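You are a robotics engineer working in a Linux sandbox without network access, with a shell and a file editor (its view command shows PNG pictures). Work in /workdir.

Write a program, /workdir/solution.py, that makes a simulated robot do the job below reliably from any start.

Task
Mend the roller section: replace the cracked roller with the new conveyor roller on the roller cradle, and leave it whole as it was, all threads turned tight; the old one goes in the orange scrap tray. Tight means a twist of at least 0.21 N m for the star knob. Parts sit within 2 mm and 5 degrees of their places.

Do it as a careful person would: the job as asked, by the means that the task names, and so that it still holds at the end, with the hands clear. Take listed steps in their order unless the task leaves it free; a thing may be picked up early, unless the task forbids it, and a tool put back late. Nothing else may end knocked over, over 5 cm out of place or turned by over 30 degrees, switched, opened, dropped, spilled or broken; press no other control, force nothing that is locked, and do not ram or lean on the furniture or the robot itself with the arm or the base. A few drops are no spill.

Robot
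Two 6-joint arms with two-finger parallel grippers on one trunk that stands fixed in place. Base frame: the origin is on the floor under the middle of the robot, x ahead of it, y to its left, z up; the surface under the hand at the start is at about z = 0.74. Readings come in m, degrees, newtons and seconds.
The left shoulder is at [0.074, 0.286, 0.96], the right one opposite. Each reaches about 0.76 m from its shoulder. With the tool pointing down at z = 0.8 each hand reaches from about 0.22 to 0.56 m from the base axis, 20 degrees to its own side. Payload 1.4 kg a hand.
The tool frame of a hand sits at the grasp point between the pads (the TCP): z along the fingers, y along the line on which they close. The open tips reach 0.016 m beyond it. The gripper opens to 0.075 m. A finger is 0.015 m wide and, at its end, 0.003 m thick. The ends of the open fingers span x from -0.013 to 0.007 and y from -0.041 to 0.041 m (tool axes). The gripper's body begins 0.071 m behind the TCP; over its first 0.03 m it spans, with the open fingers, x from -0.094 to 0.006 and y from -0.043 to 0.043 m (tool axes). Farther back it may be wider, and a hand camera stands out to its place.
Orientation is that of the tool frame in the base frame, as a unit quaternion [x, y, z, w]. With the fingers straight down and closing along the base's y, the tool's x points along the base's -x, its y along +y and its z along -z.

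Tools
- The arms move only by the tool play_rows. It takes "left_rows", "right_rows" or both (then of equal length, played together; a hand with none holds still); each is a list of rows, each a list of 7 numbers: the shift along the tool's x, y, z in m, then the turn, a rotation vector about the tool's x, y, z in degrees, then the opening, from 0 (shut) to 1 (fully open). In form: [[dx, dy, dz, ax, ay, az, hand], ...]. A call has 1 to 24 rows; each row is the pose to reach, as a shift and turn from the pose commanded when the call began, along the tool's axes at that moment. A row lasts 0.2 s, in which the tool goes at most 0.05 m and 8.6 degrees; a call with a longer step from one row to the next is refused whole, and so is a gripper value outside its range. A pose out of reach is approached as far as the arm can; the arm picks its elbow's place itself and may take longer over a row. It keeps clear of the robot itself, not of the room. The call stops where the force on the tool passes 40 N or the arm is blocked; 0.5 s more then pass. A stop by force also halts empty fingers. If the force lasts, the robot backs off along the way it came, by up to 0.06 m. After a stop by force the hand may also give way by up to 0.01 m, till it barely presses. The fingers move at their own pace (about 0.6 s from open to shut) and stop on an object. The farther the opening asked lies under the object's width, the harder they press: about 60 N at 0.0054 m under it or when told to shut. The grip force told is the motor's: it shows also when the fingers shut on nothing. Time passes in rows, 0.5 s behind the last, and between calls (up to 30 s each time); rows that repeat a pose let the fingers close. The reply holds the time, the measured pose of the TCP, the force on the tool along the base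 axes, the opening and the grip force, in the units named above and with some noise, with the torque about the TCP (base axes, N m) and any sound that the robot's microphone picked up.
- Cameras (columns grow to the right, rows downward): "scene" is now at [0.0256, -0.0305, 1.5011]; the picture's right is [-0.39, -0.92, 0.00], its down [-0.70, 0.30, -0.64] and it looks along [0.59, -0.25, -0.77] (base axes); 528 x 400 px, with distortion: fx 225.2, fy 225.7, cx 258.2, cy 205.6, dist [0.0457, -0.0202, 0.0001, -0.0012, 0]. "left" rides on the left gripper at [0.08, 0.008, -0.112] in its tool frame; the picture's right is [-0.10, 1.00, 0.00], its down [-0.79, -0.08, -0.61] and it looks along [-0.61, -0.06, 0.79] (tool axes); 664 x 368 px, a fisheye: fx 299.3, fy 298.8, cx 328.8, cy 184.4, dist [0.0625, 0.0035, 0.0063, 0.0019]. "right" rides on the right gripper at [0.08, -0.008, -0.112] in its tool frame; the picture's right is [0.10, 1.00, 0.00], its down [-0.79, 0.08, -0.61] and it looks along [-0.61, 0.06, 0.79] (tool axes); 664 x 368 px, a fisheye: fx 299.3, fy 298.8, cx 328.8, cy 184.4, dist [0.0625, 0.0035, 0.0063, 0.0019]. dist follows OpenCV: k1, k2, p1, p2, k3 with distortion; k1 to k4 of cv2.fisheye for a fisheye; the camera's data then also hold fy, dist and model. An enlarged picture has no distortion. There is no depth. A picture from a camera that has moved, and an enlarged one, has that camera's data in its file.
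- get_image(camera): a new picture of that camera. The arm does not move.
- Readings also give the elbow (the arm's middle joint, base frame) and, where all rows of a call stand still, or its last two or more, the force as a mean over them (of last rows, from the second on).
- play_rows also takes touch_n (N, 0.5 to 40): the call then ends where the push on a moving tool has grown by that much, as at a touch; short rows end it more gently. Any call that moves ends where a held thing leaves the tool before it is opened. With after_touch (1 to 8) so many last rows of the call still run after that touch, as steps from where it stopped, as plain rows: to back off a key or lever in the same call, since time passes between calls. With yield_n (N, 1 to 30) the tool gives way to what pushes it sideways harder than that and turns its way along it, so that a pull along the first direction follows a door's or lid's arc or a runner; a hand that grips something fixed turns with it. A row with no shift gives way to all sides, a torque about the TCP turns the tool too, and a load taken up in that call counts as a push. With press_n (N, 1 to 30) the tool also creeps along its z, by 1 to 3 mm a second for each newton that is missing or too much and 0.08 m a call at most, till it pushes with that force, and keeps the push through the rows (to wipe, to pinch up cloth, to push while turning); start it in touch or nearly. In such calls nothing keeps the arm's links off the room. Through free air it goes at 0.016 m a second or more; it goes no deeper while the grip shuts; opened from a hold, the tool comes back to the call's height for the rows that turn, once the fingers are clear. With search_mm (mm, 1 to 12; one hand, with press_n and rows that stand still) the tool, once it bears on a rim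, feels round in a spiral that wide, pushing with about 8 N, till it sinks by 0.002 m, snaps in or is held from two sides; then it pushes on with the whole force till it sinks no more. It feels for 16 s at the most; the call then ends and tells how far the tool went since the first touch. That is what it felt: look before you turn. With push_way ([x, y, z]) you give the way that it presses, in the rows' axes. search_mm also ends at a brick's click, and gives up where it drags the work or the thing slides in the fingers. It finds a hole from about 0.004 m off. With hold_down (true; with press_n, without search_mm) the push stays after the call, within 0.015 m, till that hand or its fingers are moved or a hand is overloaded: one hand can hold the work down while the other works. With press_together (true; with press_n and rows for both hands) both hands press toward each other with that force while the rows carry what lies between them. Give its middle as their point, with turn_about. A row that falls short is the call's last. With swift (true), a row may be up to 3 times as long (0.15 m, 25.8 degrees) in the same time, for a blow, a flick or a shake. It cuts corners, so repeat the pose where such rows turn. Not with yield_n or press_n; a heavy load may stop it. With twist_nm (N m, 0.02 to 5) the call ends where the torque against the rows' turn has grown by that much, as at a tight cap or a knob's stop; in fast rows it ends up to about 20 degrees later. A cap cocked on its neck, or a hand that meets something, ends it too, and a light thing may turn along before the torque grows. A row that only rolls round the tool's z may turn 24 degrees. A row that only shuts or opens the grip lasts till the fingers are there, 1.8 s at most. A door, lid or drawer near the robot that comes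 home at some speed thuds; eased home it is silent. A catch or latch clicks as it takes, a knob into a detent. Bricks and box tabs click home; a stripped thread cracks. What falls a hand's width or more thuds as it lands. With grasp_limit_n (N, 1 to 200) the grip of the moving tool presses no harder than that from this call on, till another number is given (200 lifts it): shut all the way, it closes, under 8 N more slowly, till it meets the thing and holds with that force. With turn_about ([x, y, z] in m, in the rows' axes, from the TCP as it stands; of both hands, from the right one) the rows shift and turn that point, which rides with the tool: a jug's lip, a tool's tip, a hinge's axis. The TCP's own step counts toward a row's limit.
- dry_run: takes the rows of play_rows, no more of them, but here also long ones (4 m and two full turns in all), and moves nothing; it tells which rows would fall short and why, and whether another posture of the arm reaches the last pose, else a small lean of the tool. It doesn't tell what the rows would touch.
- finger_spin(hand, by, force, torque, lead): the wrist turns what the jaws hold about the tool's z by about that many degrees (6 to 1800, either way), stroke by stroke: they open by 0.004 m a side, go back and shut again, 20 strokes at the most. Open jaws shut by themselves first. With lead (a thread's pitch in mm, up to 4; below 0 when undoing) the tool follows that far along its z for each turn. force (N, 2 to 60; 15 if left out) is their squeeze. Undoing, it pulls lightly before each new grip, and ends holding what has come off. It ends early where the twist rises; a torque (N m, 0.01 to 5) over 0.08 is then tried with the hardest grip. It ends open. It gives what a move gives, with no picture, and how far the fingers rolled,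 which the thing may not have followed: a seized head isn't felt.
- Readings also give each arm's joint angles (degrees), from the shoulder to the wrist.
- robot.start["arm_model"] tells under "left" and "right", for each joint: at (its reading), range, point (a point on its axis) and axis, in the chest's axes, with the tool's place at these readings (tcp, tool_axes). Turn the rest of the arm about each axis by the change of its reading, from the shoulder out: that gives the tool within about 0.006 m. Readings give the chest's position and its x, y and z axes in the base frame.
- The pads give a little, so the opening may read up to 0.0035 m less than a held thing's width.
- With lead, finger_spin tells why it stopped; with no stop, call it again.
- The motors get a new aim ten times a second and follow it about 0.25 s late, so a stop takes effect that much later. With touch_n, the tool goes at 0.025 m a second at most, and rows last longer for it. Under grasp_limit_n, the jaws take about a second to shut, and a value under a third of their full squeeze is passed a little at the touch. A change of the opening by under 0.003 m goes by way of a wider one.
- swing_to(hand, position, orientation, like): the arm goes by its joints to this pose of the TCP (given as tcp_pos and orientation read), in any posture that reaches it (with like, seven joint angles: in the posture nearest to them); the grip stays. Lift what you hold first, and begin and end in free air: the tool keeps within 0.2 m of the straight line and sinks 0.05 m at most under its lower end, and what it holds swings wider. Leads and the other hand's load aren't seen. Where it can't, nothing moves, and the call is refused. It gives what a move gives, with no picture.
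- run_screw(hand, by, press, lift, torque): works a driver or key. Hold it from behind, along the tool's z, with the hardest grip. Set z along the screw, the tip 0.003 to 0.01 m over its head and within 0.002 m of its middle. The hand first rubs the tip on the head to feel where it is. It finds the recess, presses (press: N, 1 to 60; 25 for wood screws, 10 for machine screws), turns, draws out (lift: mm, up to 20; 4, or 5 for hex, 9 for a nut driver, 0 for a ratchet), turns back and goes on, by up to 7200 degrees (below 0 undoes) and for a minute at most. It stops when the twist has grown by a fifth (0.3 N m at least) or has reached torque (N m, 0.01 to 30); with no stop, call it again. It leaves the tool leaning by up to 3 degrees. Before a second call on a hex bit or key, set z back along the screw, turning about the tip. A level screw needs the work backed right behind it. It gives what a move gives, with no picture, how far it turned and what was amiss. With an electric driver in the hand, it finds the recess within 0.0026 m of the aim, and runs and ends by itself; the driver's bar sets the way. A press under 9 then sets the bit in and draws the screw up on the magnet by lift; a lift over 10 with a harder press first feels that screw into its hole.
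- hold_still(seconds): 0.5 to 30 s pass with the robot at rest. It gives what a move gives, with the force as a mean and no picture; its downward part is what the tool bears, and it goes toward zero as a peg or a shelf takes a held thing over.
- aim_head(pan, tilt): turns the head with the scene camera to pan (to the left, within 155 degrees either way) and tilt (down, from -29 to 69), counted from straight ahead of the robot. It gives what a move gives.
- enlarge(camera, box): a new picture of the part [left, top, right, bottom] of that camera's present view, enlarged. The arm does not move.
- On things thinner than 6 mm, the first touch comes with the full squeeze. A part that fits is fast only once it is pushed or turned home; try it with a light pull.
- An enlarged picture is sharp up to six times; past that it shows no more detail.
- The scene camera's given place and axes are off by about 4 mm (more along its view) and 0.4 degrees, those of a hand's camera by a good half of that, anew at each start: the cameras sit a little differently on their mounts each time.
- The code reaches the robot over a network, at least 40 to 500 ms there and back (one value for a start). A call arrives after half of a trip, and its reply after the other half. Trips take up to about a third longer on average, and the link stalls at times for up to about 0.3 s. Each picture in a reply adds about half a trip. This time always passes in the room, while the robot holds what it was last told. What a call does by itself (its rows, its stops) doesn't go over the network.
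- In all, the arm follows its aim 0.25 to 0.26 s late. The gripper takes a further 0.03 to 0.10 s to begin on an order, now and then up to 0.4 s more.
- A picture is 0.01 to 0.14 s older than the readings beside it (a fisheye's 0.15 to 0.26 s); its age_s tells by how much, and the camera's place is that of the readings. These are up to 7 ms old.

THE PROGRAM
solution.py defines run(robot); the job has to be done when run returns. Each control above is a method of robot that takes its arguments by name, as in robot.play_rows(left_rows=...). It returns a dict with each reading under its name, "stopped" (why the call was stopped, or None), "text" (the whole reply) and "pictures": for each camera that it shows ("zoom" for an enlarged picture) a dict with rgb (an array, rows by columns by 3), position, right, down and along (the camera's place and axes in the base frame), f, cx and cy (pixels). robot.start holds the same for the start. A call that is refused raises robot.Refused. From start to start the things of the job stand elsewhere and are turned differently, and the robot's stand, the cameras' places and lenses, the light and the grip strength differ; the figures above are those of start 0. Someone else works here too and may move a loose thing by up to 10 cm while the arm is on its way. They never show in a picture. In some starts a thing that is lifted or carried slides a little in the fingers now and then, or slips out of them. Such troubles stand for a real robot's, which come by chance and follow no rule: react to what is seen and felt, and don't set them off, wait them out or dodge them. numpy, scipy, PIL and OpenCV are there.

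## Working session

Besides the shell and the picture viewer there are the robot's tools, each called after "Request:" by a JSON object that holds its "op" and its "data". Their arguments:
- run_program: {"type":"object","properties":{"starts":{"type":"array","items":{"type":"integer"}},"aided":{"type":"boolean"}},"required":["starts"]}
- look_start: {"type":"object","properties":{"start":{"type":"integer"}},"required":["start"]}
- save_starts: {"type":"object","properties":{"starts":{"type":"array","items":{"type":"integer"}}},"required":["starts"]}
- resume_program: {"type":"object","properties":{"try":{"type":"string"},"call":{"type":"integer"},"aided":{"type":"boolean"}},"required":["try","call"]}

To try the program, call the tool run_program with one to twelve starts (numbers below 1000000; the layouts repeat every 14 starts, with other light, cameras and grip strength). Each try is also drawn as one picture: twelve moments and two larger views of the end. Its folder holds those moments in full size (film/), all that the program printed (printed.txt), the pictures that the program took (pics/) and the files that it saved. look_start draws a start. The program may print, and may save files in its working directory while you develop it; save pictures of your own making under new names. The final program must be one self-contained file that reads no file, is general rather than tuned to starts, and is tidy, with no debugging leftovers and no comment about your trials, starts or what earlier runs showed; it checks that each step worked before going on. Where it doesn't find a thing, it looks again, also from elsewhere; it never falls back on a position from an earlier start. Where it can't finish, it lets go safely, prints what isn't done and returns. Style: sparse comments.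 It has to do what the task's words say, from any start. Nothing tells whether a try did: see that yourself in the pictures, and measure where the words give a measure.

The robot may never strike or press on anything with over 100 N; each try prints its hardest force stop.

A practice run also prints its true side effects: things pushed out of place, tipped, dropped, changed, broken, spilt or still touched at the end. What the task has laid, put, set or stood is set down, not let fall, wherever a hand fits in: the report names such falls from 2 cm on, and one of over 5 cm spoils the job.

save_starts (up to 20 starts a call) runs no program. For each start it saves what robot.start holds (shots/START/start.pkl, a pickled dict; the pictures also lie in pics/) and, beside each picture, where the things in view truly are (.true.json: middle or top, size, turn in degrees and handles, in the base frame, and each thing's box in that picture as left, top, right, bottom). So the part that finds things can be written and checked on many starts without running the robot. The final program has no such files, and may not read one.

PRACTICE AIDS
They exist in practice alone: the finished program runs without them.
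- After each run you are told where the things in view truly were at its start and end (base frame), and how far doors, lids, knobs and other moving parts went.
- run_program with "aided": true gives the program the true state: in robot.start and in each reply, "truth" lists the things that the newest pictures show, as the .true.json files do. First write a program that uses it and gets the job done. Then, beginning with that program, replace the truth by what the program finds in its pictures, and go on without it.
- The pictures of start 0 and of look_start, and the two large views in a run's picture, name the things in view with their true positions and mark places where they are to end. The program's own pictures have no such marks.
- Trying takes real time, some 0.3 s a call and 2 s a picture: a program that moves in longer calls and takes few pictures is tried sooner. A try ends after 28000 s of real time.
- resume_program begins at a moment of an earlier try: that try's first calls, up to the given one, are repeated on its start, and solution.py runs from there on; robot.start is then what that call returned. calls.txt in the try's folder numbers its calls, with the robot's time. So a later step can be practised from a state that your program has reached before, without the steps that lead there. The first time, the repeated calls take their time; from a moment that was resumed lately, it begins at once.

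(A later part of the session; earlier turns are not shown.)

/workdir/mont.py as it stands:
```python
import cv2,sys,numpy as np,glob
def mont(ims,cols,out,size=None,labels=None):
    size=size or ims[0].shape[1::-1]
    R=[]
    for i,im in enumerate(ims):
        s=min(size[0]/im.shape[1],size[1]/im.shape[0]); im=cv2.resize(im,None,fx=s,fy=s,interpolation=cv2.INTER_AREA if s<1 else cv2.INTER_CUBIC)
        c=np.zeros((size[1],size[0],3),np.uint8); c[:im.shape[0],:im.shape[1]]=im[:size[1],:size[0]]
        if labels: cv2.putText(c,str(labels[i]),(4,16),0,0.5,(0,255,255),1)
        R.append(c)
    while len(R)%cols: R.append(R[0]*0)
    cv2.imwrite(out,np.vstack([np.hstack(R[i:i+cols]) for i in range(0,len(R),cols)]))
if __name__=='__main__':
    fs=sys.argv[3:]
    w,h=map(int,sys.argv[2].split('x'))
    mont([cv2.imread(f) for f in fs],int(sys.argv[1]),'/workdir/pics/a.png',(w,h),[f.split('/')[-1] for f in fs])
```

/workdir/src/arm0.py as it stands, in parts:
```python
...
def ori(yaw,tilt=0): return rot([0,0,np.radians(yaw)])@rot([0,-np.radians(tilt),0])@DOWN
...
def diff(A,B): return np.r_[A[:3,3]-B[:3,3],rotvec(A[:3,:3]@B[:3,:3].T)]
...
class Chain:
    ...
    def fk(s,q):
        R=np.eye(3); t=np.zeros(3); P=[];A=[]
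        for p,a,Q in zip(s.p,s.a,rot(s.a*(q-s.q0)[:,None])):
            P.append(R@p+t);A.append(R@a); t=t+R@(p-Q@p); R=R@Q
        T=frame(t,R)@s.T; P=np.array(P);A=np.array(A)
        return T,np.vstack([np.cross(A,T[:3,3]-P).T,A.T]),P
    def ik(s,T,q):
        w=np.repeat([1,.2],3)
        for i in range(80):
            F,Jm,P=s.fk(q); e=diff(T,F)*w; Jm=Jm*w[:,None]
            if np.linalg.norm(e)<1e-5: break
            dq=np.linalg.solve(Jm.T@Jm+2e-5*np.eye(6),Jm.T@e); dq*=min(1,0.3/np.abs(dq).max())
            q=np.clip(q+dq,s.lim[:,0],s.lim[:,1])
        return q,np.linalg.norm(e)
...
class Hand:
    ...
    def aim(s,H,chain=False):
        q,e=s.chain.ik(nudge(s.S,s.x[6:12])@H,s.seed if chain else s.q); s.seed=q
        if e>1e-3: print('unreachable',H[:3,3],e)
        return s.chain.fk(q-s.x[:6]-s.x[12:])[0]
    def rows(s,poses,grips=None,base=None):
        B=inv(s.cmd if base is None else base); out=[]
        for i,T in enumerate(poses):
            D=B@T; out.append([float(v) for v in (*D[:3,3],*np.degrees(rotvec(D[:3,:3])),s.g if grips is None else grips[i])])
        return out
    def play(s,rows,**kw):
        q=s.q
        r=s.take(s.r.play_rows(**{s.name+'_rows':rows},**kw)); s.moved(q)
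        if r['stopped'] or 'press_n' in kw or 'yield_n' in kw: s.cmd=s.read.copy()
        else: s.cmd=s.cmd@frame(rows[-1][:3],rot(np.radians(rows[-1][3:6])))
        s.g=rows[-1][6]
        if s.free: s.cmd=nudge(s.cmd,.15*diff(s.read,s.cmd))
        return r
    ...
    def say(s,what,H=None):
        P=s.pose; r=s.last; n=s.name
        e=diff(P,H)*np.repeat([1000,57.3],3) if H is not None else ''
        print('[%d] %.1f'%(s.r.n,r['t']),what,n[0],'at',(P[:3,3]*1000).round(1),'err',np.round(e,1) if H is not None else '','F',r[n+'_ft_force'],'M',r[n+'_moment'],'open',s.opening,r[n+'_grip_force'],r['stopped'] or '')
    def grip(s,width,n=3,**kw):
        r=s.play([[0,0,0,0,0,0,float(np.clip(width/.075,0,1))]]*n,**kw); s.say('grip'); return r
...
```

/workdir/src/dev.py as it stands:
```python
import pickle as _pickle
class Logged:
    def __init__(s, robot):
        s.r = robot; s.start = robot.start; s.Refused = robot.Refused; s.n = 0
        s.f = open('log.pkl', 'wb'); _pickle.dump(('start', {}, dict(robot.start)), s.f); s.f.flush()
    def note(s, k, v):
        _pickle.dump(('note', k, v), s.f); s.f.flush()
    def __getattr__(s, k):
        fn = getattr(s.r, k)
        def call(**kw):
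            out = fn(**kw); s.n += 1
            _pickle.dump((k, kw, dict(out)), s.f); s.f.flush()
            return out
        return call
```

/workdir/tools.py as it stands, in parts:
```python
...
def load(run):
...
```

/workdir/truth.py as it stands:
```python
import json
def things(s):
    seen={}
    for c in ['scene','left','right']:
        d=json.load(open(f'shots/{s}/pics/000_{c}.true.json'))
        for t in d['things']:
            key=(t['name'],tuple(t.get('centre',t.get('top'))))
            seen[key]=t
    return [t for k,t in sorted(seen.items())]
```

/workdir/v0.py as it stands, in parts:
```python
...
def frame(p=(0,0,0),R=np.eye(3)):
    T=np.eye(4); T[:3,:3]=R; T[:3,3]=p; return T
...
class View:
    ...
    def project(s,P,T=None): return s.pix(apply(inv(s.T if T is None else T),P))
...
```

View /workdir/pics/a.png

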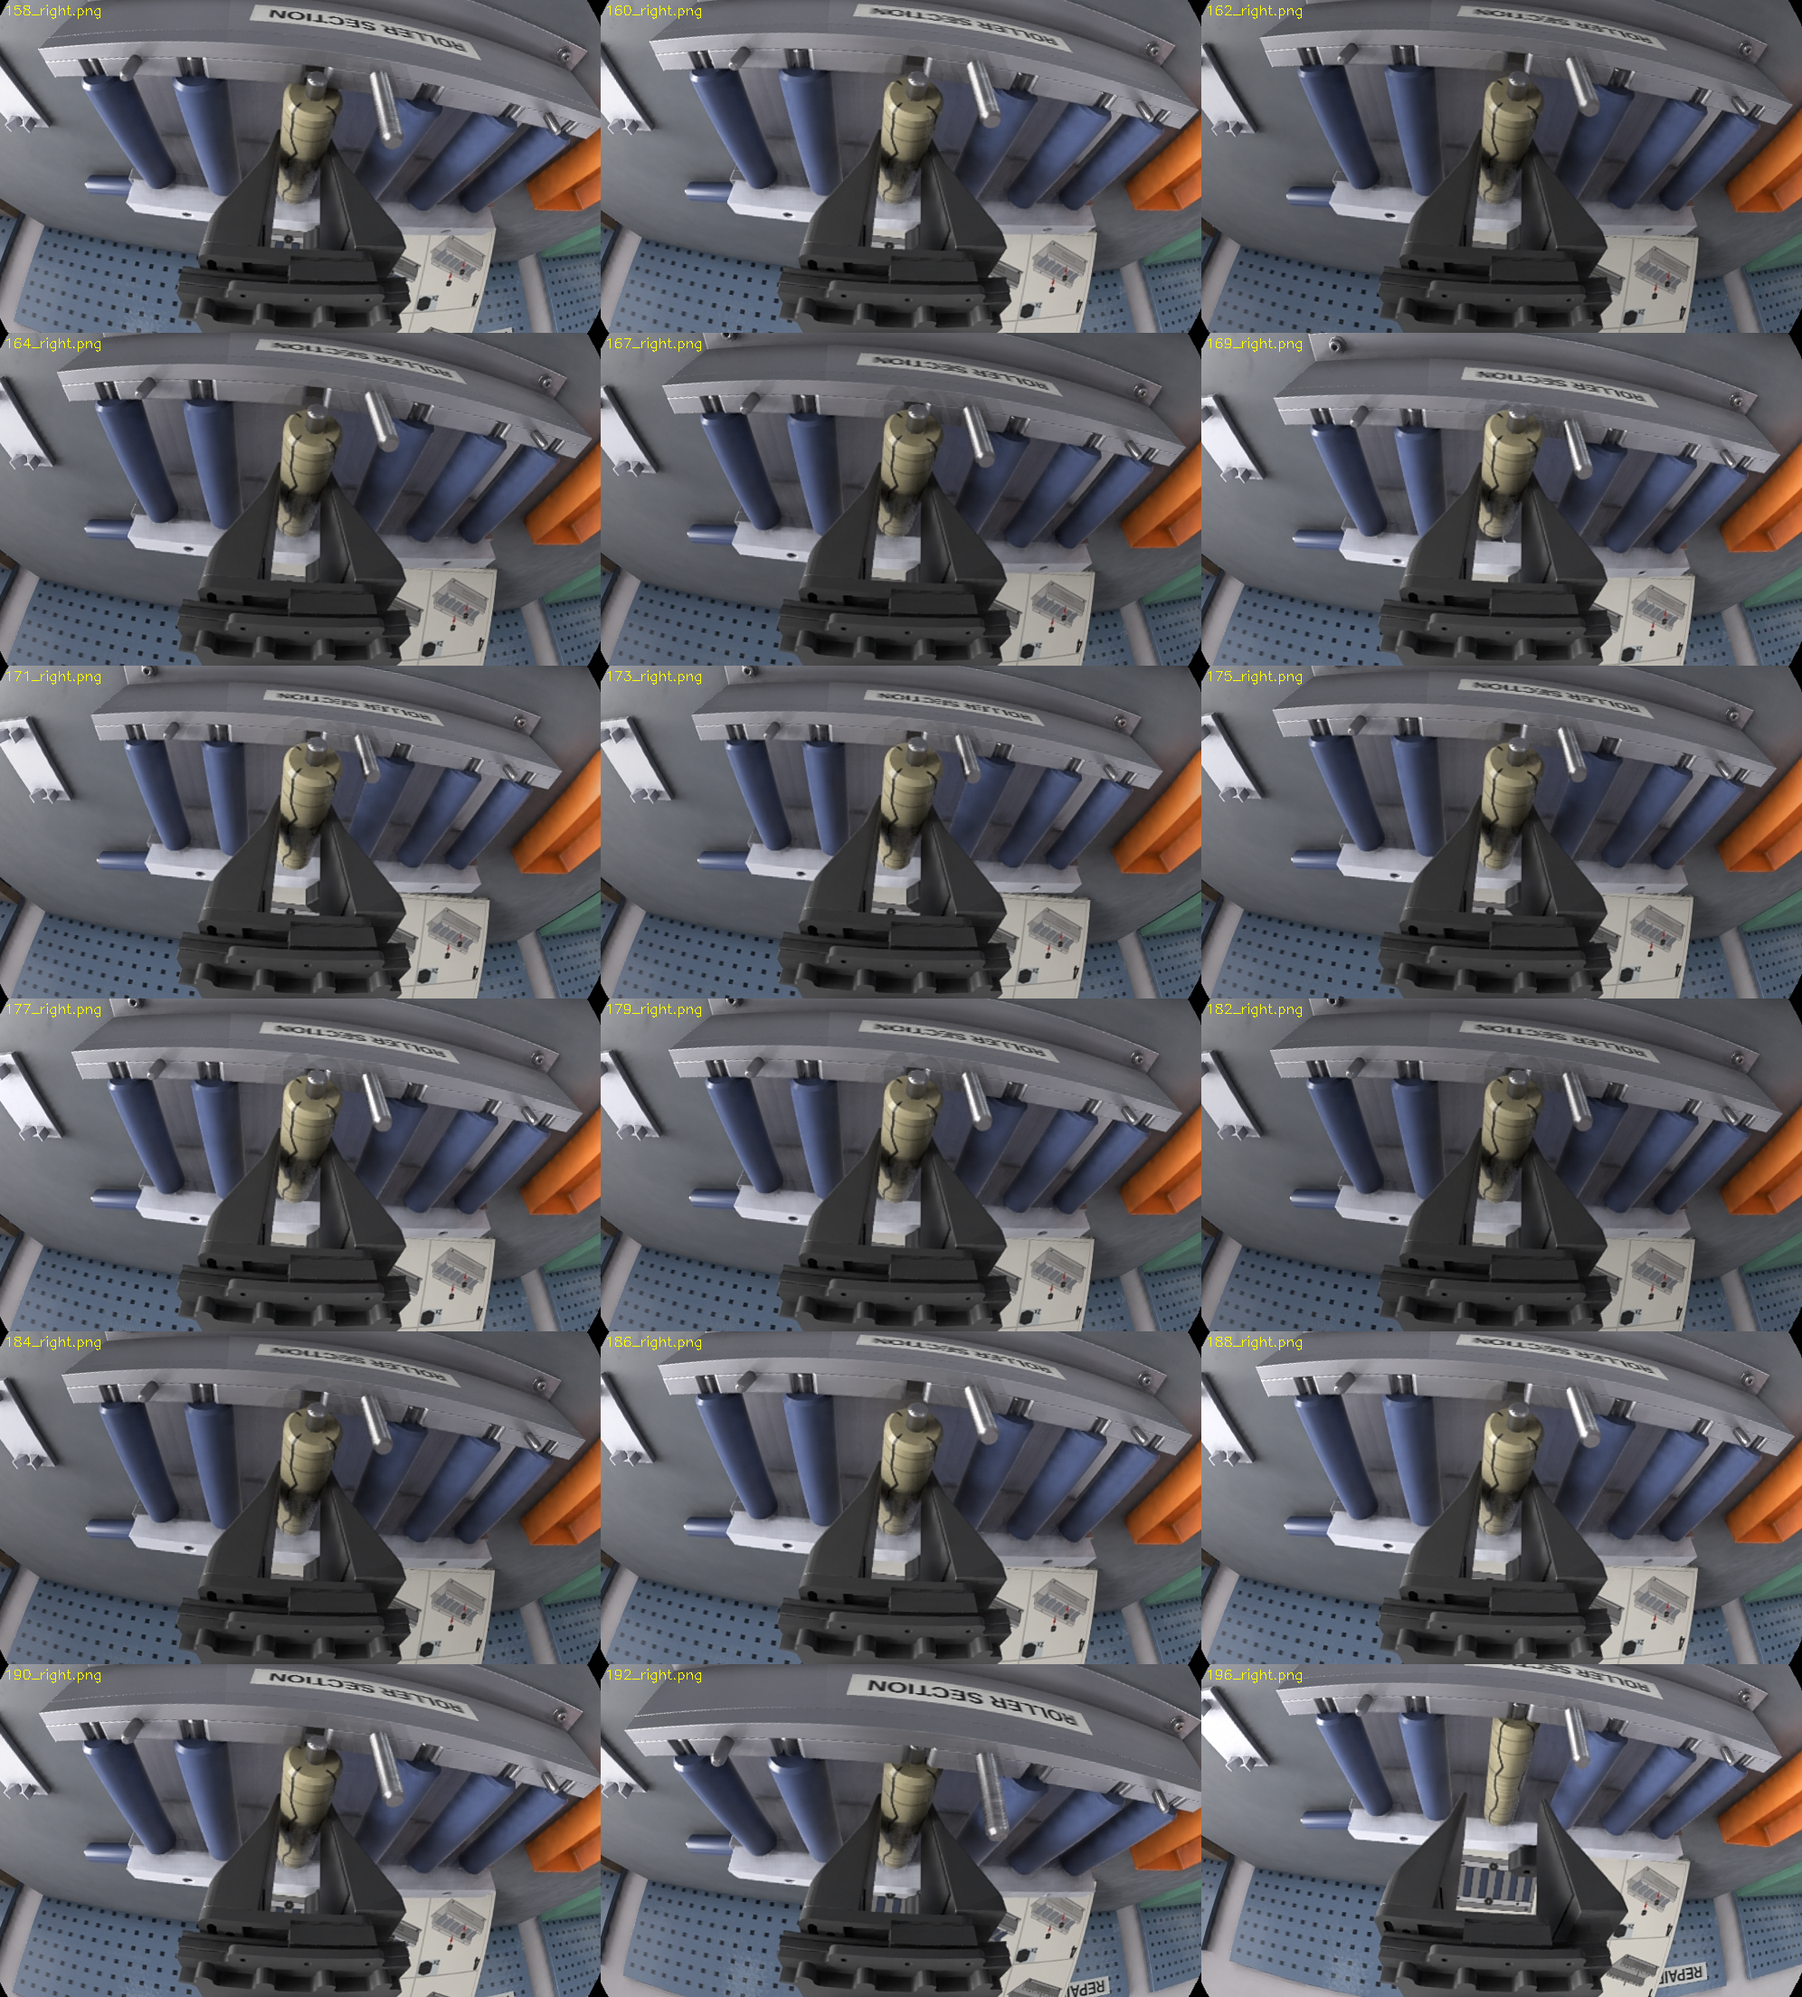

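```bash
cd /workdir && cat > t5.py <<'E'
import pickle
from truth import things
exec(open('v0.py').read()); exec(open('src/arm0.py').read())
st=pickle.load(open('shots/1/start.pkl','rb'))
for k,v in st['arm_model']['right'].items(): print(k,np.array(v).tolist())
for s in range(14):
    st=pickle.load(open(f'shots/{s}/start.pkl','rb'))
    print(s,st['left_tcp_pos'],st['right_tcp_pos'],st['head pan, tilt'],st['pictures']['scene']['position'],st['chest position'])
C=Chain(st,'right')
for p in [(0.662,-0.376),(0.640,-0.361),(0.671,-0.376),(0.611,-0.451),(0.522,-0.602),(0.53,-0.529),(0.39,-0.559),(.55,-.308),(.72,-.376)]:
    az=np.degrees(np.arctan2(p[1]+.286,p[0]-.074)); out=[]
    for t in range(0,60,5):
        q,e=C.ik(frame([*p,.758],ori(az,t)),C.q0); out.append('%d:%s'%(t,'-' if e>1e-3 else int(np.degrees(q[2]))))
    print(p,round(az),out)
E
python3 t5.py; python3 mont.py 4 480x364 $(for s in 0 1 2 3 4 5 6 7 8 9 10 11 12 13 20 31; do echo shots/$s/pics/000_scene.png; done)
```

```text
at [-42.83, 3.23, 0.0, 98.83, 77.45, 90.55, -42.78]
range [[-148.0, 173.0], [-88.0, 118.0], [0.0, 0.0], [2.0, 175.0], [-88.0, 88.0], [2.0, 178.0], [-118.0, 118.0]]
point [[0.06, -0.3, -0.0409], [0.0747, -0.3136, 0.0], [0.0747, -0.3136, 0.0], [0.0856, -0.3237, 0.2636], [0.2705, -0.4951, 0.2711], [0.2999, -0.5224, 0.1974], [0.2709, -0.496, 0.1618]]
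axis [[0.0, 0.0, 1.0], [0.6799, 0.7333, 0.0], [0.0, 0.0, 0.0], [0.6799, 0.7333, 0.0], [0.6799, 0.7333, 0.0], [-0.7333, 0.6799, -0.0086], [-0.0003, -0.0129, -0.9999]]
slides [False, False, False, False, False, False, False]
tcp [0.2269, -0.4977, 0.0308]
tool_axes [[-1.0, 0.001, 0.0003], [0.0009, 0.9999, -0.0129], [-0.0003, -0.0129, -0.9999]]
0 [0.2678, 0.0541, 0.9924] [0.307, -0.2487, 0.992] [-23.1, 50.0] [ 0.0256 -0.0305  1.5011] [0.0, 0.0001, 0.96]
1 [0.2692, 0.0472, 0.9925] [0.2269, -0.4976, 0.9908] [-10.4, 57.2] [ 0.0233 -0.0127  1.4919] [-0.0, -0.0002, 0.96]
2 [0.253, 0.1065, 1.0241] [0.2883, -0.1683, 0.9919] [-13.1, 58.4] [ 0.0213 -0.0157  1.4904] [0.0001, -0.0001, 0.9602]
3 [0.2677, 0.056, 0.9926] [0.2974, -0.259, 0.992] [-5.2, 55.9] [ 0.0256 -0.0065  1.4935] [0.0002, -0.0, 0.96]
4 [0.2689, 0.0568, 0.9906] [0.3261, -0.3124, 1.0124] [-9.7, 56.1] [ 0.0245 -0.0121  1.4932] [-0.0003, 0.0001, 0.9599]
5 [0.2613, 0.0799, 0.992] [0.2922, -0.1612, 0.9921] [4.1, 60.7] [0.0203 0.0048 1.4876] [0.0001, 0.0001, 0.9599]
6 [0.272, 0.0309, 0.9927] [0.3114, -0.2435, 1.0308] [-7.6, 55.5] [ 0.0257 -0.0096  1.4939] [-0.0, -0.0, 0.96]
7 [0.3073, 0.1276, 0.9921] [0.3336, -0.2108, 0.9921] [5.1, 56.6] [0.0248 0.0064 1.4926] [-0.0, -0.0001, 0.96]
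8 [0.2705, 0.0318, 0.9944] [0.226, -0.4971, 0.9912] [-10.5, 57.1] [ 0.0233 -0.0127  1.4919] [-0.0, 0.0, 0.96]
9 [0.2569, 0.0899, 1.0238] [0.3006, -0.146, 0.9922] [0.7, 59.7] [0.0217 0.0009 1.4889] [0.0003, 0.0, 0.96]
10 [0.2664, 0.0609, 0.9926] [0.305, -0.2495, 0.9919] [-17.5, 57.2] [ 0.0212 -0.0211  1.4918] [0.0, -0.0001, 0.9601]
11 [0.2707, 0.0359, 0.9926] [0.3117, -0.242, 0.9921] [-12.8, 55.8] [ 0.0242 -0.0159  1.4936] [-0.0001, 0.0001, 0.9603]
12 [0.2685, 0.0503, 1.0176] [0.3021, -0.2888, 0.9919] [-20.9, 56.7] [ 0.0203 -0.0254  1.4924] [-0.0001, -0.0, 0.9599]
13 [0.2553, 0.0978, 1.0174] [0.3258, -0.2214, 0.9917] [0.6, 55.6] [0.0262 0.0008 1.4938] [0.0001, -0.0003, 0.9601]
(0.662, -0.376) -9 ['0:-', '5:-', '10:-', '15:-', '20:-', '25:-', '30:37', '35:53', '40:64', '45:73', '50:80', '55:86']
(0.64, -0.361) -8 ['0:-', '5:-', '10:-', '15:-', '20:-', '25:40', '30:55', '35:66', '40:75', '45:83', '50:89', '55:94']
(0.671, -0.376) -9 ['0:-', '5:-', '10:-', '15:-', '20:-', '25:-', '30:23', '35:47', '40:59', '45:69', '50:76', '55:82']
(0.611, -0.451) -17 ['0:-', '5:-', '10:-', '15:-', '20:28', '25:49', '30:62', '35:72', '40:80', '45:87', '50:93', '55:98']
(0.522, -0.602) -35 ['0:-', '5:-', '10:-', '15:25', '20:48', '25:61', '30:72', '35:80', '40:88', '45:94', '50:100', '55:104']
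(0.53, -0.529) -28 ['0:-', '5:-', '10:36', '15:54', '20:66', '25:75', '30:84', '35:91', '40:98', '45:104', '50:109', '55:113']
(0.39, -0.559) -41 ['0:74', '5:83', '10:91', '15:98', '20:105', '25:111', '30:117', '35:123', '40:128', '45:133', '50:137', '55:140']
(0.55, -0.308) -3 ['0:20', '5:47', '10:60', '15:71', '20:80', '25:88', '30:95', '35:102', '40:108', '45:113', '50:118', '55:122']
(0.72, -0.376) -8 ['0:-', '5:-', '10:-', '15:-', '20:-', '25:-', '30:-', '35:-', '40:-', '45:37', '50:51', '55:60']
```

View /workdir/pics/a.png

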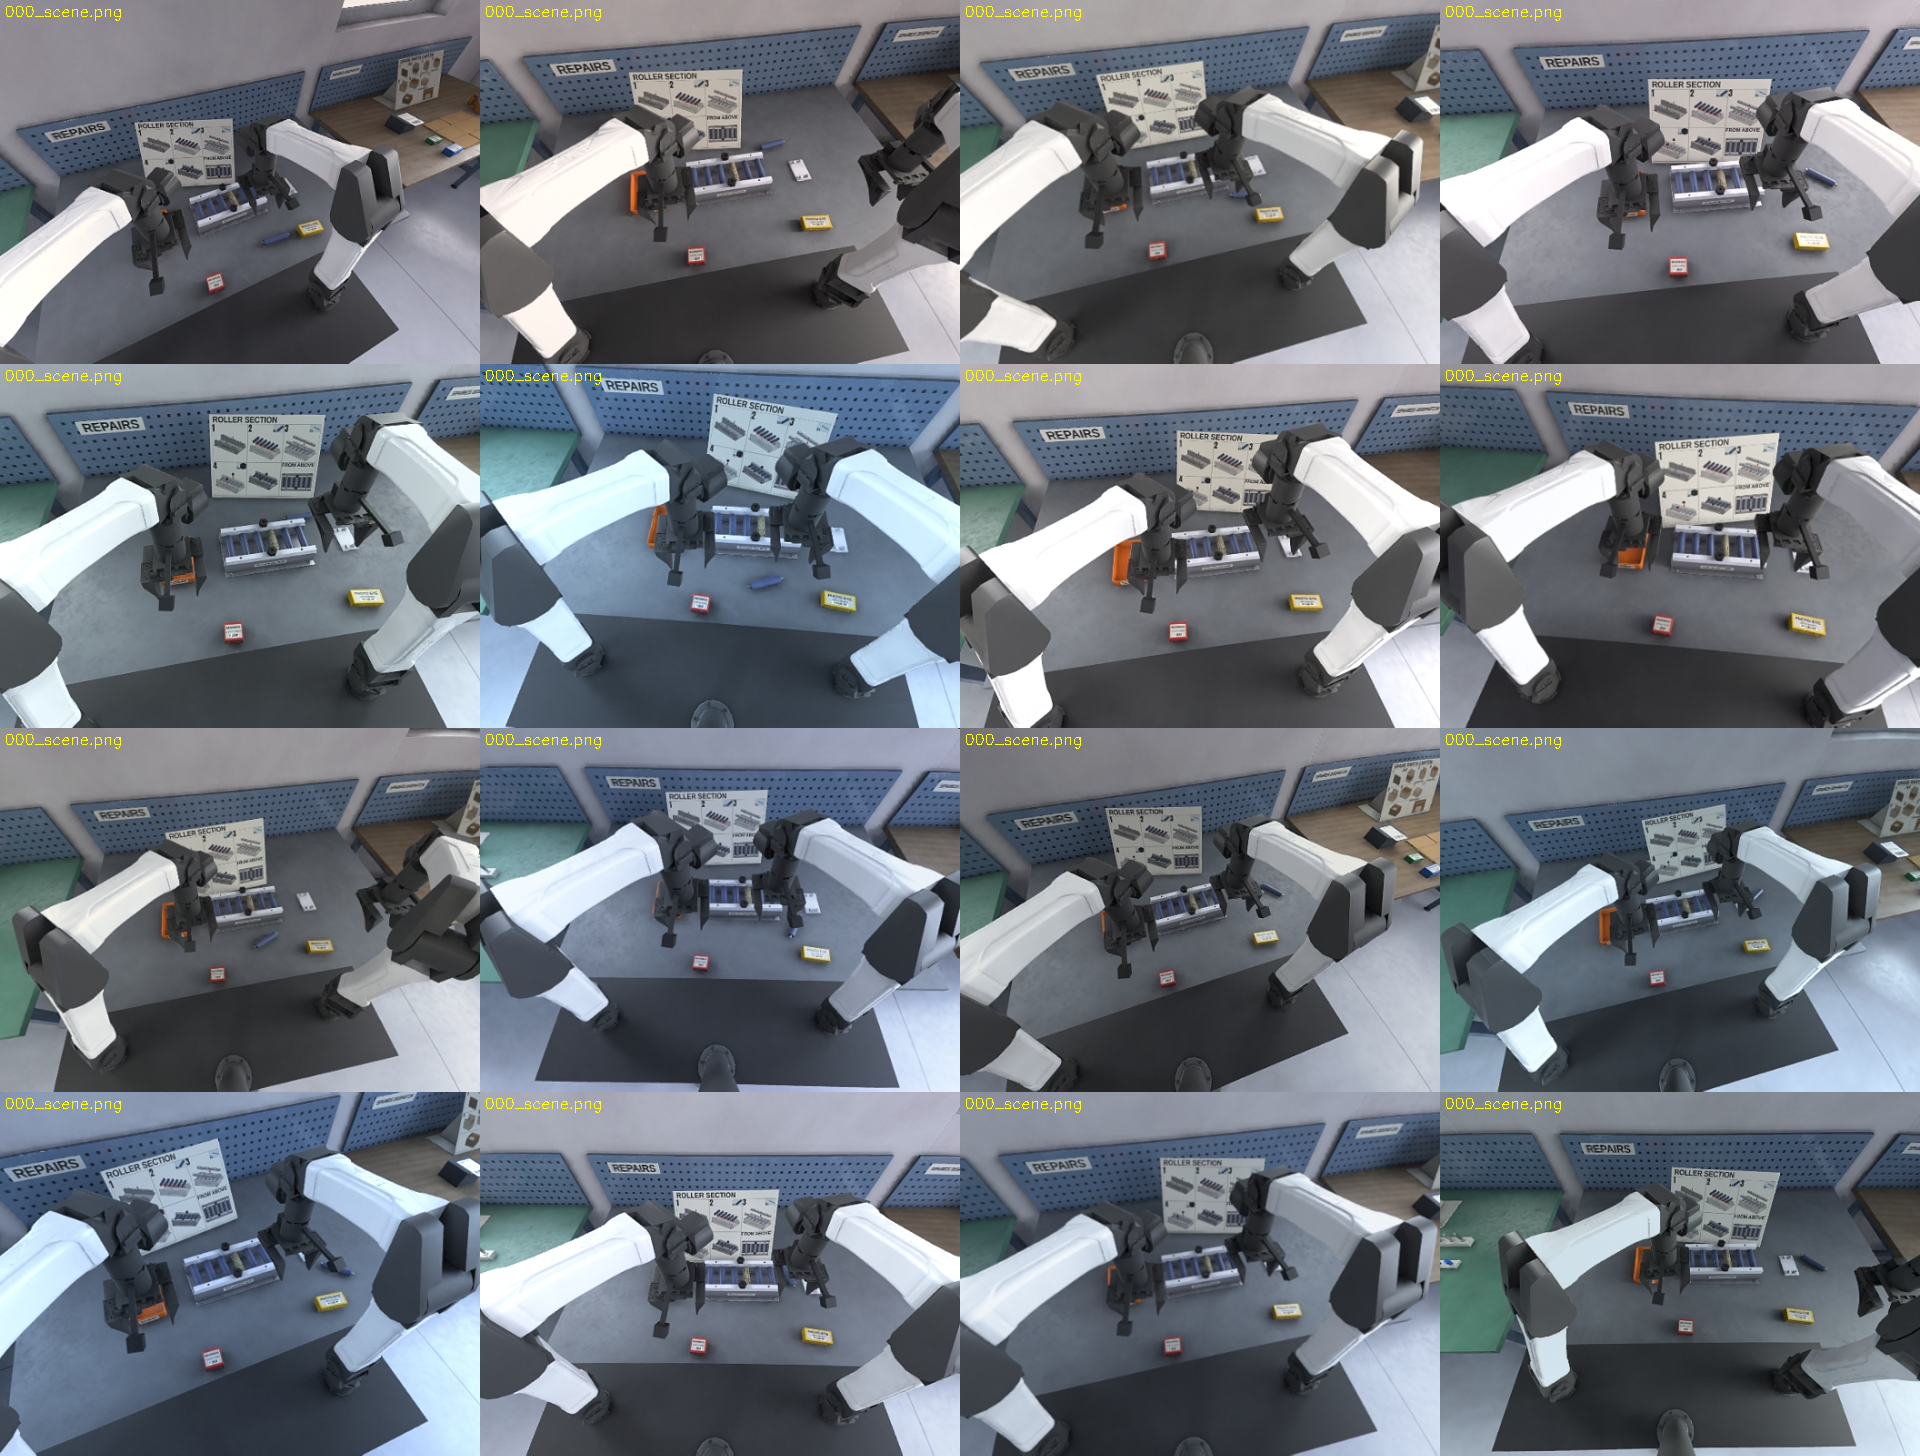

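```bash
cd /workdir && cat > src/x4.py <<'E'
def travel(h,H,step=.045,turn=8):
    T=h.aim(H); q0=h.chain.ik(h.cmd,h.q)[0]; q1=h.chain.ik(T,q0)[0]
    for n in range(1,200):
        P=[h.chain.fk(q0+(q1-q0)*i/n)[0] for i in range(n+1)]
        d=np.array([diff(a,b) for a,b in zip(P,P[1:])])
        if np.linalg.norm(d[:,:3],axis=1).max()<step and np.degrees(np.linalg.norm(d[:,3:],axis=1).max())<turn: break
    P=P[1:]+P[-1:]
    while P: h.play(h.rows(P[:24])); P=P[24:]
    h.say('travel',H)
def run(robot):
    robot=Logged(robot); I=np.eye(4)
    L=Hand(robot,'left',I); A=Hand(robot,'right',I)
    travel(L,frame([.12,.60,.98],ori(75))); travel(A,frame([.12,-.60,.98],ori(-75)))
    r=robot.aim_head(pan=-20,tilt=58); print(r['pictures'].keys())
    r=robot.get_image(camera='scene'); tr=r['truth']; v=View(r['pictures']['scene'])
    sec=[t['centre'] for t in tr if t['name']=='guide rail']; c=np.mean(sec,0)-[0,0,.01]; print(c)
    new=[t['centre'] for t in tr if t['name']=='conveyor roller' and t['centre'][2]<.77]; print(new)
    for p,w in((c-[.05,0,0],.23),(c-[.05,.33,0],.25)):
        u=v.project(p); k=v.f[0]*w/np.linalg.norm(p-v.T[:3,3])
        robot.enlarge(camera='scene',box=[int(a) for a in (u[0]-k,u[1]-k*.757,u[0]+k,u[1]+k*.757)])
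    A.S=frame(c); L.S=frame(c)
    for h,p,yaw in((A,[-.12,-.05,.12],0),(L,[-.19,.19,.10],-20)):
        travel(h,frame(p,ori(yaw)))
        robot.get_image(camera=h.name)
        for w in(.075,.03):
            h.grip(w,2); robot.enlarge(camera=h.name,box=[182,68,482,368])
        h.grip(.075,1)
        if h is A:
            travel(h,frame([-.06,0,.08],ori(60))); robot.get_image(camera=h.name); robot.enlarge(camera=h.name,box=[182,68,482,368])
            if new:
                p=np.array(new[0]); az=np.degrees(np.arctan2(p[1]+.286,p[0]-.074)); d=np.hypot(p[1]+.286,p[0]-.074)
                t=np.clip((d-.44)*270,0,42); R=ori(az,t)
                travel(h,frame(p-c-.12*R[:,2]+[0,0,.02],R)); robot.get_image(camera=h.name)
            travel(A,frame(np.array([.25,-.45,.98])-c,ori(-40)))
    travel(L,frame([-.03,.31,.10],ori(0,20))); robot.get_image(camera='left')
E
cat src/dev.py v0.py src/arm0.py src/x4.py > solution.py
```

```text
(no output)
```

Request:
{"op": "run_program", "data": {"starts": [0,2,3,4,5,6,7,8,9,10,12,13], "aided": true}}

```text
start 0: the program ran to its end; ended at 39 s after 28 calls; force stops 0; side effects: none; picture: runs/013_start0/film.png
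truly, at the start (base frame, m): conveyor roller middle [0.515, -0.073, 0.785], turned -90.0 degrees; conveyor roller middle [0.515, -0.124, 0.785], turned -90.0 degrees; conveyor roller middle [0.515, -0.175, 0.785], turned -90.0 degrees; conveyor roller middle [0.3, -0.313, 0.753], turned 175.0 degrees; conveyor roller middle [0.515, -0.276, 0.785], turned -90.0 degrees; conveyor roller middle [0.515, -0.327, 0.785], turned -90.0 degrees; guide rail middle [0.455, -0.2, 0.8], turned -90.0 degrees; guide rail middle [0.575, -0.2, 0.8], turned -90.0 degrees; star knob middle [0.455, -0.2, 0.82], turned -90.0 degrees; star knob middle [0.575, -0.2, 0.82], turned -90.0 degrees; cracked roller middle [0.515, -0.225, 0.785], turned -90.0 degrees; orange scrap tray top [0.515, 0.11, 0.744], turned -90.0 degrees; bearing box middle [0.24, -0.04, 0.757], turned -95.0 degrees; photo eye box middle [0.28, -0.46, 0.755], turned -98.0 degrees; scrap tray middle [0.515, 0.11, 0.757], turned -90.0 degrees; roller cradle middle [0.515, -0.5, 0.749], turned -90.0 degrees
truly, at the end (base frame, m): conveyor roller middle [0.515, -0.073, 0.785], turned -90.0 degrees; conveyor roller middle [0.515, -0.124, 0.785], turned -90.0 degrees; conveyor roller middle [0.515, -0.175, 0.785], turned -90.0 degrees; conveyor roller middle [0.3, -0.313, 0.753], turned 175.0 degrees; conveyor roller middle [0.515, -0.276, 0.785], turned -90.0 degrees; conveyor roller middle [0.515, -0.327, 0.785], turned -90.0 degrees; guide rail middle [0.455, -0.2, 0.8], turned -90.0 degrees; guide rail middle [0.575, -0.2, 0.8], turned -90.0 degrees; star knob middle [0.455, -0.2, 0.82], turned -90.0 degrees; star knob middle [0.575, -0.2, 0.82], turned -90.0 degrees; cracked roller middle [0.515, -0.225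, 0.785], turned -90.0 degrees; orange scrap tray top [0.515, 0.11, 0.744], turned -90.0 degrees; scrap tray middle [0.515, 0.11, 0.757], turned -90.0 degrees; photo eye box middle [0.28, -0.46, 0.755], turned -98.0 degrees; bearing box middle [0.24, -0.04, 0.757], turned -95.0 degrees; roller cradle middle [0.515, -0.5, 0.749], turned -90.0 degrees
[1] 4.2 travel l at [120.5 599.1 978.8] err [ 0.5 -0.9 -1.2 -0.3 -0.   0. ] F [-0.2, -0.7, -0.1] M [0.02, 0.0, -0.03] open 0.0751 0.1 
[2] 7.5 travel r at [ 120.7 -600.7  979.8] err [ 0.7 -0.7 -0.2 -0.3 -0.  -0. ] F [-0.1, -1.4, 0.2] M [0.03, -0.01, 0.02] open 0.0751 0.1 
dict_keys([])
[ 0.515 -0.2    0.79 ]
[[0.3, -0.313, 0.753]]
[7] 13.2 travel r at [-119.6  -48.1  124. ] err [ 0.4  1.9  4.   0.2 -0.3  0.1] F [1.7, 0.3, 1.9] M [0.02, 0.02, 0.03] open 0.0751 0.1 
[9] 14.7 grip r at [-119.5  -49.1  123.7] err  F [-0.4, 0.3, 0.8] M [0.0, 0.03, 0.02] open 0.0751 0.0 
[11] 16.6 grip r at [-120.2  -49.1  122.6] err  F [-0.8, -0.8, 0.5] M [0.05, 0.01, 0.0] open 0.0299 0.1 
[13] 18.2 grip r at [-121.   -49.7  121.4] err  F [-0.6, 0.1, -0.2] M [-0.01, -0.02, -0.02] open 0.0747 0.0 
[14] 20.8 travel r at [-60.5  -0.5  80.7] err [-0.5 -0.5  0.7  0.1  0.1 -0.2] F [-0.7, -0.2, 0.2] M [0.0, 0.0, 0.01] open 0.0747 0.1 
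[17] 24.4 travel r at [-214.9 -111.7  102. ] err [ 0.1  1.3 -1.  -0.1  0.4  0.3] F [-0.1, -0.1, -0.1] M [-0.01, 0.0, 0.01] open 0.0747 0.0 
[19] 26.6 travel r at [-264.4 -251.4  188. ] err [ 0.6 -1.4 -2.  -0.2  0.2  0.3] F [0.4, 0.4, 0.0] M [-0.02, 0.01, -0.01] open 0.0747 0.1 
[20] 31.9 travel l at [-191.8  190.7  101.3] err [-1.8  0.7  1.3 -0.4 -0.1 -0.3] F [-1.8, 0.7, 0.3] M [0.04, 0.01, 0.01] open 0.0751 0.1 
[22] 33.4 grip l at [-191.7  190.7  101.3] err  F [-1.1, 0.8, 0.4] M [0.0, 0.01, -0.01] open 0.0751 0.0 
[24] 35.2 grip l at [-191.1  189.9  101.4] err  F [0.2, 0.2, 0.5] M [0.01, -0.03, 0.01] open 0.0303 0.1 
[26] 36.7 grip l at [-191.   189.9   99.8] err  F [0.7, -0.1, -0.1] M [0.0, -0.02, 0.0] open 0.0746 0.1 
[27] 38.6 travel l at [-29.2 309.1  97.1] err [ 0.8 -0.9 -2.9  0.1  0.4 -0.1] F [0.4, 0.7, 0.6] M [0.01, -0.01, 0.01] open 0.0746 0.1

start 2: the program ran to its end; ended at 44 s after 28 calls; force stops 0; side effects: none; picture: runs/013_start2/film.png
truly, at the start (base frame, m): conveyor roller middle [0.515, 0.027, 0.785], turned -90.0 degrees; conveyor roller middle [0.515, -0.024, 0.785], turned -90.0 degrees; conveyor roller middle [0.515, -0.075, 0.785], turned -90.0 degrees; conveyor roller middle [0.382, -0.305, 0.752], turned 167.0 degrees; conveyor roller middle [0.515, -0.176, 0.785], turned -90.0 degrees; conveyor roller middle [0.515, -0.227, 0.785], turned -90.0 degrees; guide rail middle [0.455, -0.1, 0.8], turned -90.0 degrees; guide rail middle [0.575, -0.1, 0.8], turned -90.0 degrees; star knob middle [0.455, -0.1, 0.82], turned -90.0 degrees; star knob middle [0.575, -0.1, 0.82], turned -90.0 degrees; cracked roller middle [0.515, -0.125, 0.785], turned -90.0 degrees; orange scrap tray top [0.515, 0.21, 0.744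], turned -90.0 degrees; bearing box middle [0.24, 0.06, 0.757], turned -95.0 degrees; photo eye box middle [0.28, -0.36, 0.755], turned -98.0 degrees; scrap tray middle [0.515, 0.21, 0.757], turned -90.0 degrees; roller cradle middle [0.515, -0.4, 0.749], turned -90.0 degrees
truly, at the end (base frame, m): conveyor roller middle [0.515, 0.027, 0.785], turned -90.0 degrees; conveyor roller middle [0.515, -0.024, 0.785], turned -90.0 degrees; conveyor roller middle [0.515, -0.075, 0.785], turned -90.0 degrees; conveyor roller middle [0.382, -0.305, 0.752], turned 167.0 degrees; conveyor roller middle [0.515, -0.176, 0.785], turned -90.0 degrees; conveyor roller middle [0.515, -0.227, 0.785], turned -90.0 degrees; guide rail middle [0.455, -0.1, 0.8], turned -90.0 degrees; guide rail middle [0.575, -0.1, 0.8], turned -90.0 degrees; star knob middle [0.455, -0.1, 0.82], turned -90.0 degrees; star knob middle [0.575, -0.1, 0.82], turned -90.0 degrees; cracked roller middle [0.515, -0.125, 0.785], turned -90.0 degrees; orange scrap tray top [0.515, 0.21, 0.744], turned -90.0 degrees; scrap tray middle [0.515, 0.21, 0.757], turned -90.0 degrees; photo eye box middle [0.28, -0.36, 0.755], turned -98.0 degrees; bearing box middle [0.24, 0.06, 0.757], turned -95.0 degrees; roller cradle middle [0.515, -0.4, 0.749], turned -90.0 degrees
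[1] 4.1 travel l at [119.1 600.4 981.3] err [-0.9  0.4  1.3  0.3 -0.   0.2] F [-0.7, 0.3, -0.1] M [-0.02, 0.02, 0.0] open 0.0751 0.1 
[2] 7.9 travel r at [ 118.9 -599.3  979.5] err [-1.1  0.7 -0.5 -0.1 -0.1 -0. ] F [0.1, 0.7, -0.1] M [0.02, 0.0, 0.02] open 0.0751 0.0 
dict_keys([])
[ 0.515 -0.1    0.79 ]
[[0.382, -0.305, 0.752]]
[7] 14.9 travel r at [-121.   -50.1  120.8] err [-1.  -0.1  0.8 -0.   0.   0.2] F [-0.7, -0.3, 0.6] M [0.01, -0.04, 0.0] open 0.0751 0.0 
[9] 16.7 grip r at [-120.9  -50.1  120.9] err  F [-0.4, -1.3, 0.0] M [0.01, 0.0, -0.04] open 0.0751 0.1 
[11] 19.1 grip r at [-120.2  -50.2  120.7] err  F [-0.7, -0.2, 0.5] M [0.0, 0.02, 0.01] open 0.0303 0.0 
[13] 21.0 grip r at [-120.3  -50.3  120. ] err  F [1.0, 0.2, -0.6] M [0.03, -0.01, 0.03] open 0.0751 0.1 
[14] 23.7 travel r at [-59.9  -1.4  80.9] err [ 0.1 -1.4  0.9  0.1 -0.1 -0.7] F [0.3, -0.5, 0.6] M [-0.01, 0.04, -0.05] open 0.0751 0.1 
[17] 27.6 travel r at [-132.2 -205.3  100.4] err [ 0.8 -0.3 -1.6 -0.2  0.4  0.4] F [-0.3, 0.7, 0.2] M [0.03, 0.01, 0.02] open 0.0751 0.1 
[19] 30.4 travel r at [-264.  -349.9  189. ] err [ 1.   0.1 -1.  -0.2 -0.2 -0.4] F [0.5, 0.4, -0.5] M [-0.01, -0.01, 0.01] open 0.0751 0.0 
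[20] 35.0 travel l at [-190.   190.3  101. ] err [ 0.   0.3  1.  -0.4 -0.2 -0.1] F [1.2, -1.2, 0.8] M [0.01, 0.02, 0.02] open 0.0751 0.0 
[22] 36.8 grip l at [-190.6  190.5  100.1] err  F [1.1, 0.0, -0.3] M [-0.02, 0.0, 0.01] open 0.0751 0.0 
[24] 39.2 grip l at [-190.6  190.5   99.9] err  F [1.3, 0.1, -1.0] M [0.0, -0.06, -0.03] open 0.0299 0.1 
[26] 41.3 grip l at [-190.6  190.7   99.8] err  F [-0.3, 0.0, 0.7] M [0.0, -0.01, 0.0] open 0.0751 0.0 
[27] 43.4 travel l at [-30.9 310.4 101. ] err [-0.9  0.4  1.  -0.   0.1  0.2] F [-0.6, 0.0, -0.3] M [0.0, -0.02, 0.03] open 0.0751 0.0

start 3: the program ran to its end; ended at 35 s after 28 calls; force stops 0; side effects: none; picture: runs/013_start3/film.png
truly, at the start (base frame, m): conveyor roller middle [0.515, -0.073, 0.785], turned -90.0 degrees; conveyor roller middle [0.515, -0.124, 0.785], turned -90.0 degrees; conveyor roller middle [0.515, -0.175, 0.785], turned -90.0 degrees; conveyor roller middle [0.522, -0.602, 0.752], turned -45.0 degrees; conveyor roller middle [0.515, -0.276, 0.785], turned -90.0 degrees; conveyor roller middle [0.515, -0.327, 0.785], turned -90.0 degrees; guide rail middle [0.455, -0.2, 0.8], turned -90.0 degrees; guide rail middle [0.575, -0.2, 0.8], turned -90.0 degrees; star knob middle [0.455, -0.2, 0.82], turned -90.0 degrees; star knob middle [0.575, -0.2, 0.82], turned -90.0 degrees; cracked roller middle [0.515, -0.225, 0.785], turned -90.0 degrees; orange scrap tray top [0.515, 0.11, 0.744], turned -90.0 degrees; bearing box middle [0.24, -0.04, 0.757], turned -95.0 degrees; photo eye box middle [0.28, -0.46, 0.755], turned -98.0 degrees; scrap tray middle [0.515, 0.11, 0.757], turned -90.0 degrees; roller cradle middle [0.515, -0.5, 0.749], turned -90.0 degrees
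truly, at the end (base frame, m): conveyor roller middle [0.515, -0.073, 0.785], turned -90.0 degrees; conveyor roller middle [0.515, -0.124, 0.785], turned -90.0 degrees; conveyor roller middle [0.515, -0.175, 0.785], turned -90.0 degrees; conveyor roller middle [0.522, -0.602, 0.752], turned -45.0 degrees; conveyor roller middle [0.515, -0.276, 0.785], turned -90.0 degrees; conveyor roller middle [0.515, -0.327, 0.785], turned -90.0 degrees; guide rail middle [0.455, -0.2, 0.8], turned -90.0 degrees; guide rail middle [0.575, -0.2, 0.8], turned -90.0 degrees; star knob middle [0.455, -0.2, 0.82], turned -90.0 degrees; star knob middle [0.575, -0.2, 0.82], turned -90.0 degrees; cracked roller middle [0.515, -0.225, 0.785], turned -90.0 degrees; orange scrap tray top [0.515, 0.11, 0.744], turned -90.0 degrees; scrap tray middle [0.515, 0.11, 0.757], turned -90.0 degrees; photo eye box middle [0.28, -0.46, 0.755], turned -98.0 degrees; bearing box middle [0.24, -0.04, 0.757], turned -95.0 degrees; roller cradle middle [0.515, -0.5, 0.749], turned -90.0 degrees
[1] 4.1 travel l at [118.6 599.  977.9] err [-1.4 -1.  -2.1 -0.1  0.1 -0.1] F [-0.5, -2.0, -1.1] M [-0.01, 0.02, -0.02] open 0.0752 0.1 
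[2] 7.2 travel r at [ 120.2 -598.6  979.1] err [ 0.2  1.4 -0.9 -0.3  0.1 -0.3] F [-0.3, 0.5, -0.9] M [-0.02, 0.02, 0.03] open 0.0749 0.0 
dict_keys([])
[ 0.515 -0.2    0.79 ]
[[0.522, -0.602, 0.752]]
[7] 12.1 travel r at [-121.7  -49.1  121.3] err [-1.7  0.9  1.3 -0.  -0.1  0.1] F [-3.2, -0.9, 0.3] M [0.05, -0.06, 0.02] open 0.0749 0.0 
[9] 13.1 grip r at [-121.6  -49.8  121.4] err  F [-0.9, 0.3, 0.6] M [0.03, -0.01, 0.01] open 0.0749 0.1 
[11] 14.5 grip r at [-121.7  -50.   121. ] err  F [-0.7, 0.0, 0.1] M [0.02, -0.04, 0.0] open 0.0298 0.2 
[13] 15.6 grip r at [-122.2  -49.8  120.5] err  F [0.4, 0.0, 0.5] M [-0.03, 0.0, -0.02] open 0.0749 0.1 
[14] 18.0 travel r at [-60.6  -1.   81.8] err [-0.6 -1.   1.8  0.1 -0.1  0. ] F [-1.0, -0.6, -0.9] M [-0.03, -0.01, 0.03] open 0.0749 0.0 
[17] 21.7 travel r at [ -41.2 -368.2   84.1] err [-0.3  0.  -2.6  0.   0.4  0.1] F [1.1, -0.2, 0.2] M [0.01, 0.01, 0.02] open 0.0749 0.0 
[19] 24.0 travel r at [-263.5 -250.5  189.2] err [ 1.5 -0.5 -0.8 -0.1 -0.3  0. ] F [0.9, -0.5, 0.7] M [-0.01, 0.02, -0.02] open 0.0749 0.0 
[20] 29.3 travel l at [-191.7  190.4  100.4] err [-1.7  0.4  0.4 -0.2 -0.1 -0.1] F [-1.8, 2.3, -0.5] M [0.01, 0.01, 0.01] open 0.0752 0.1 
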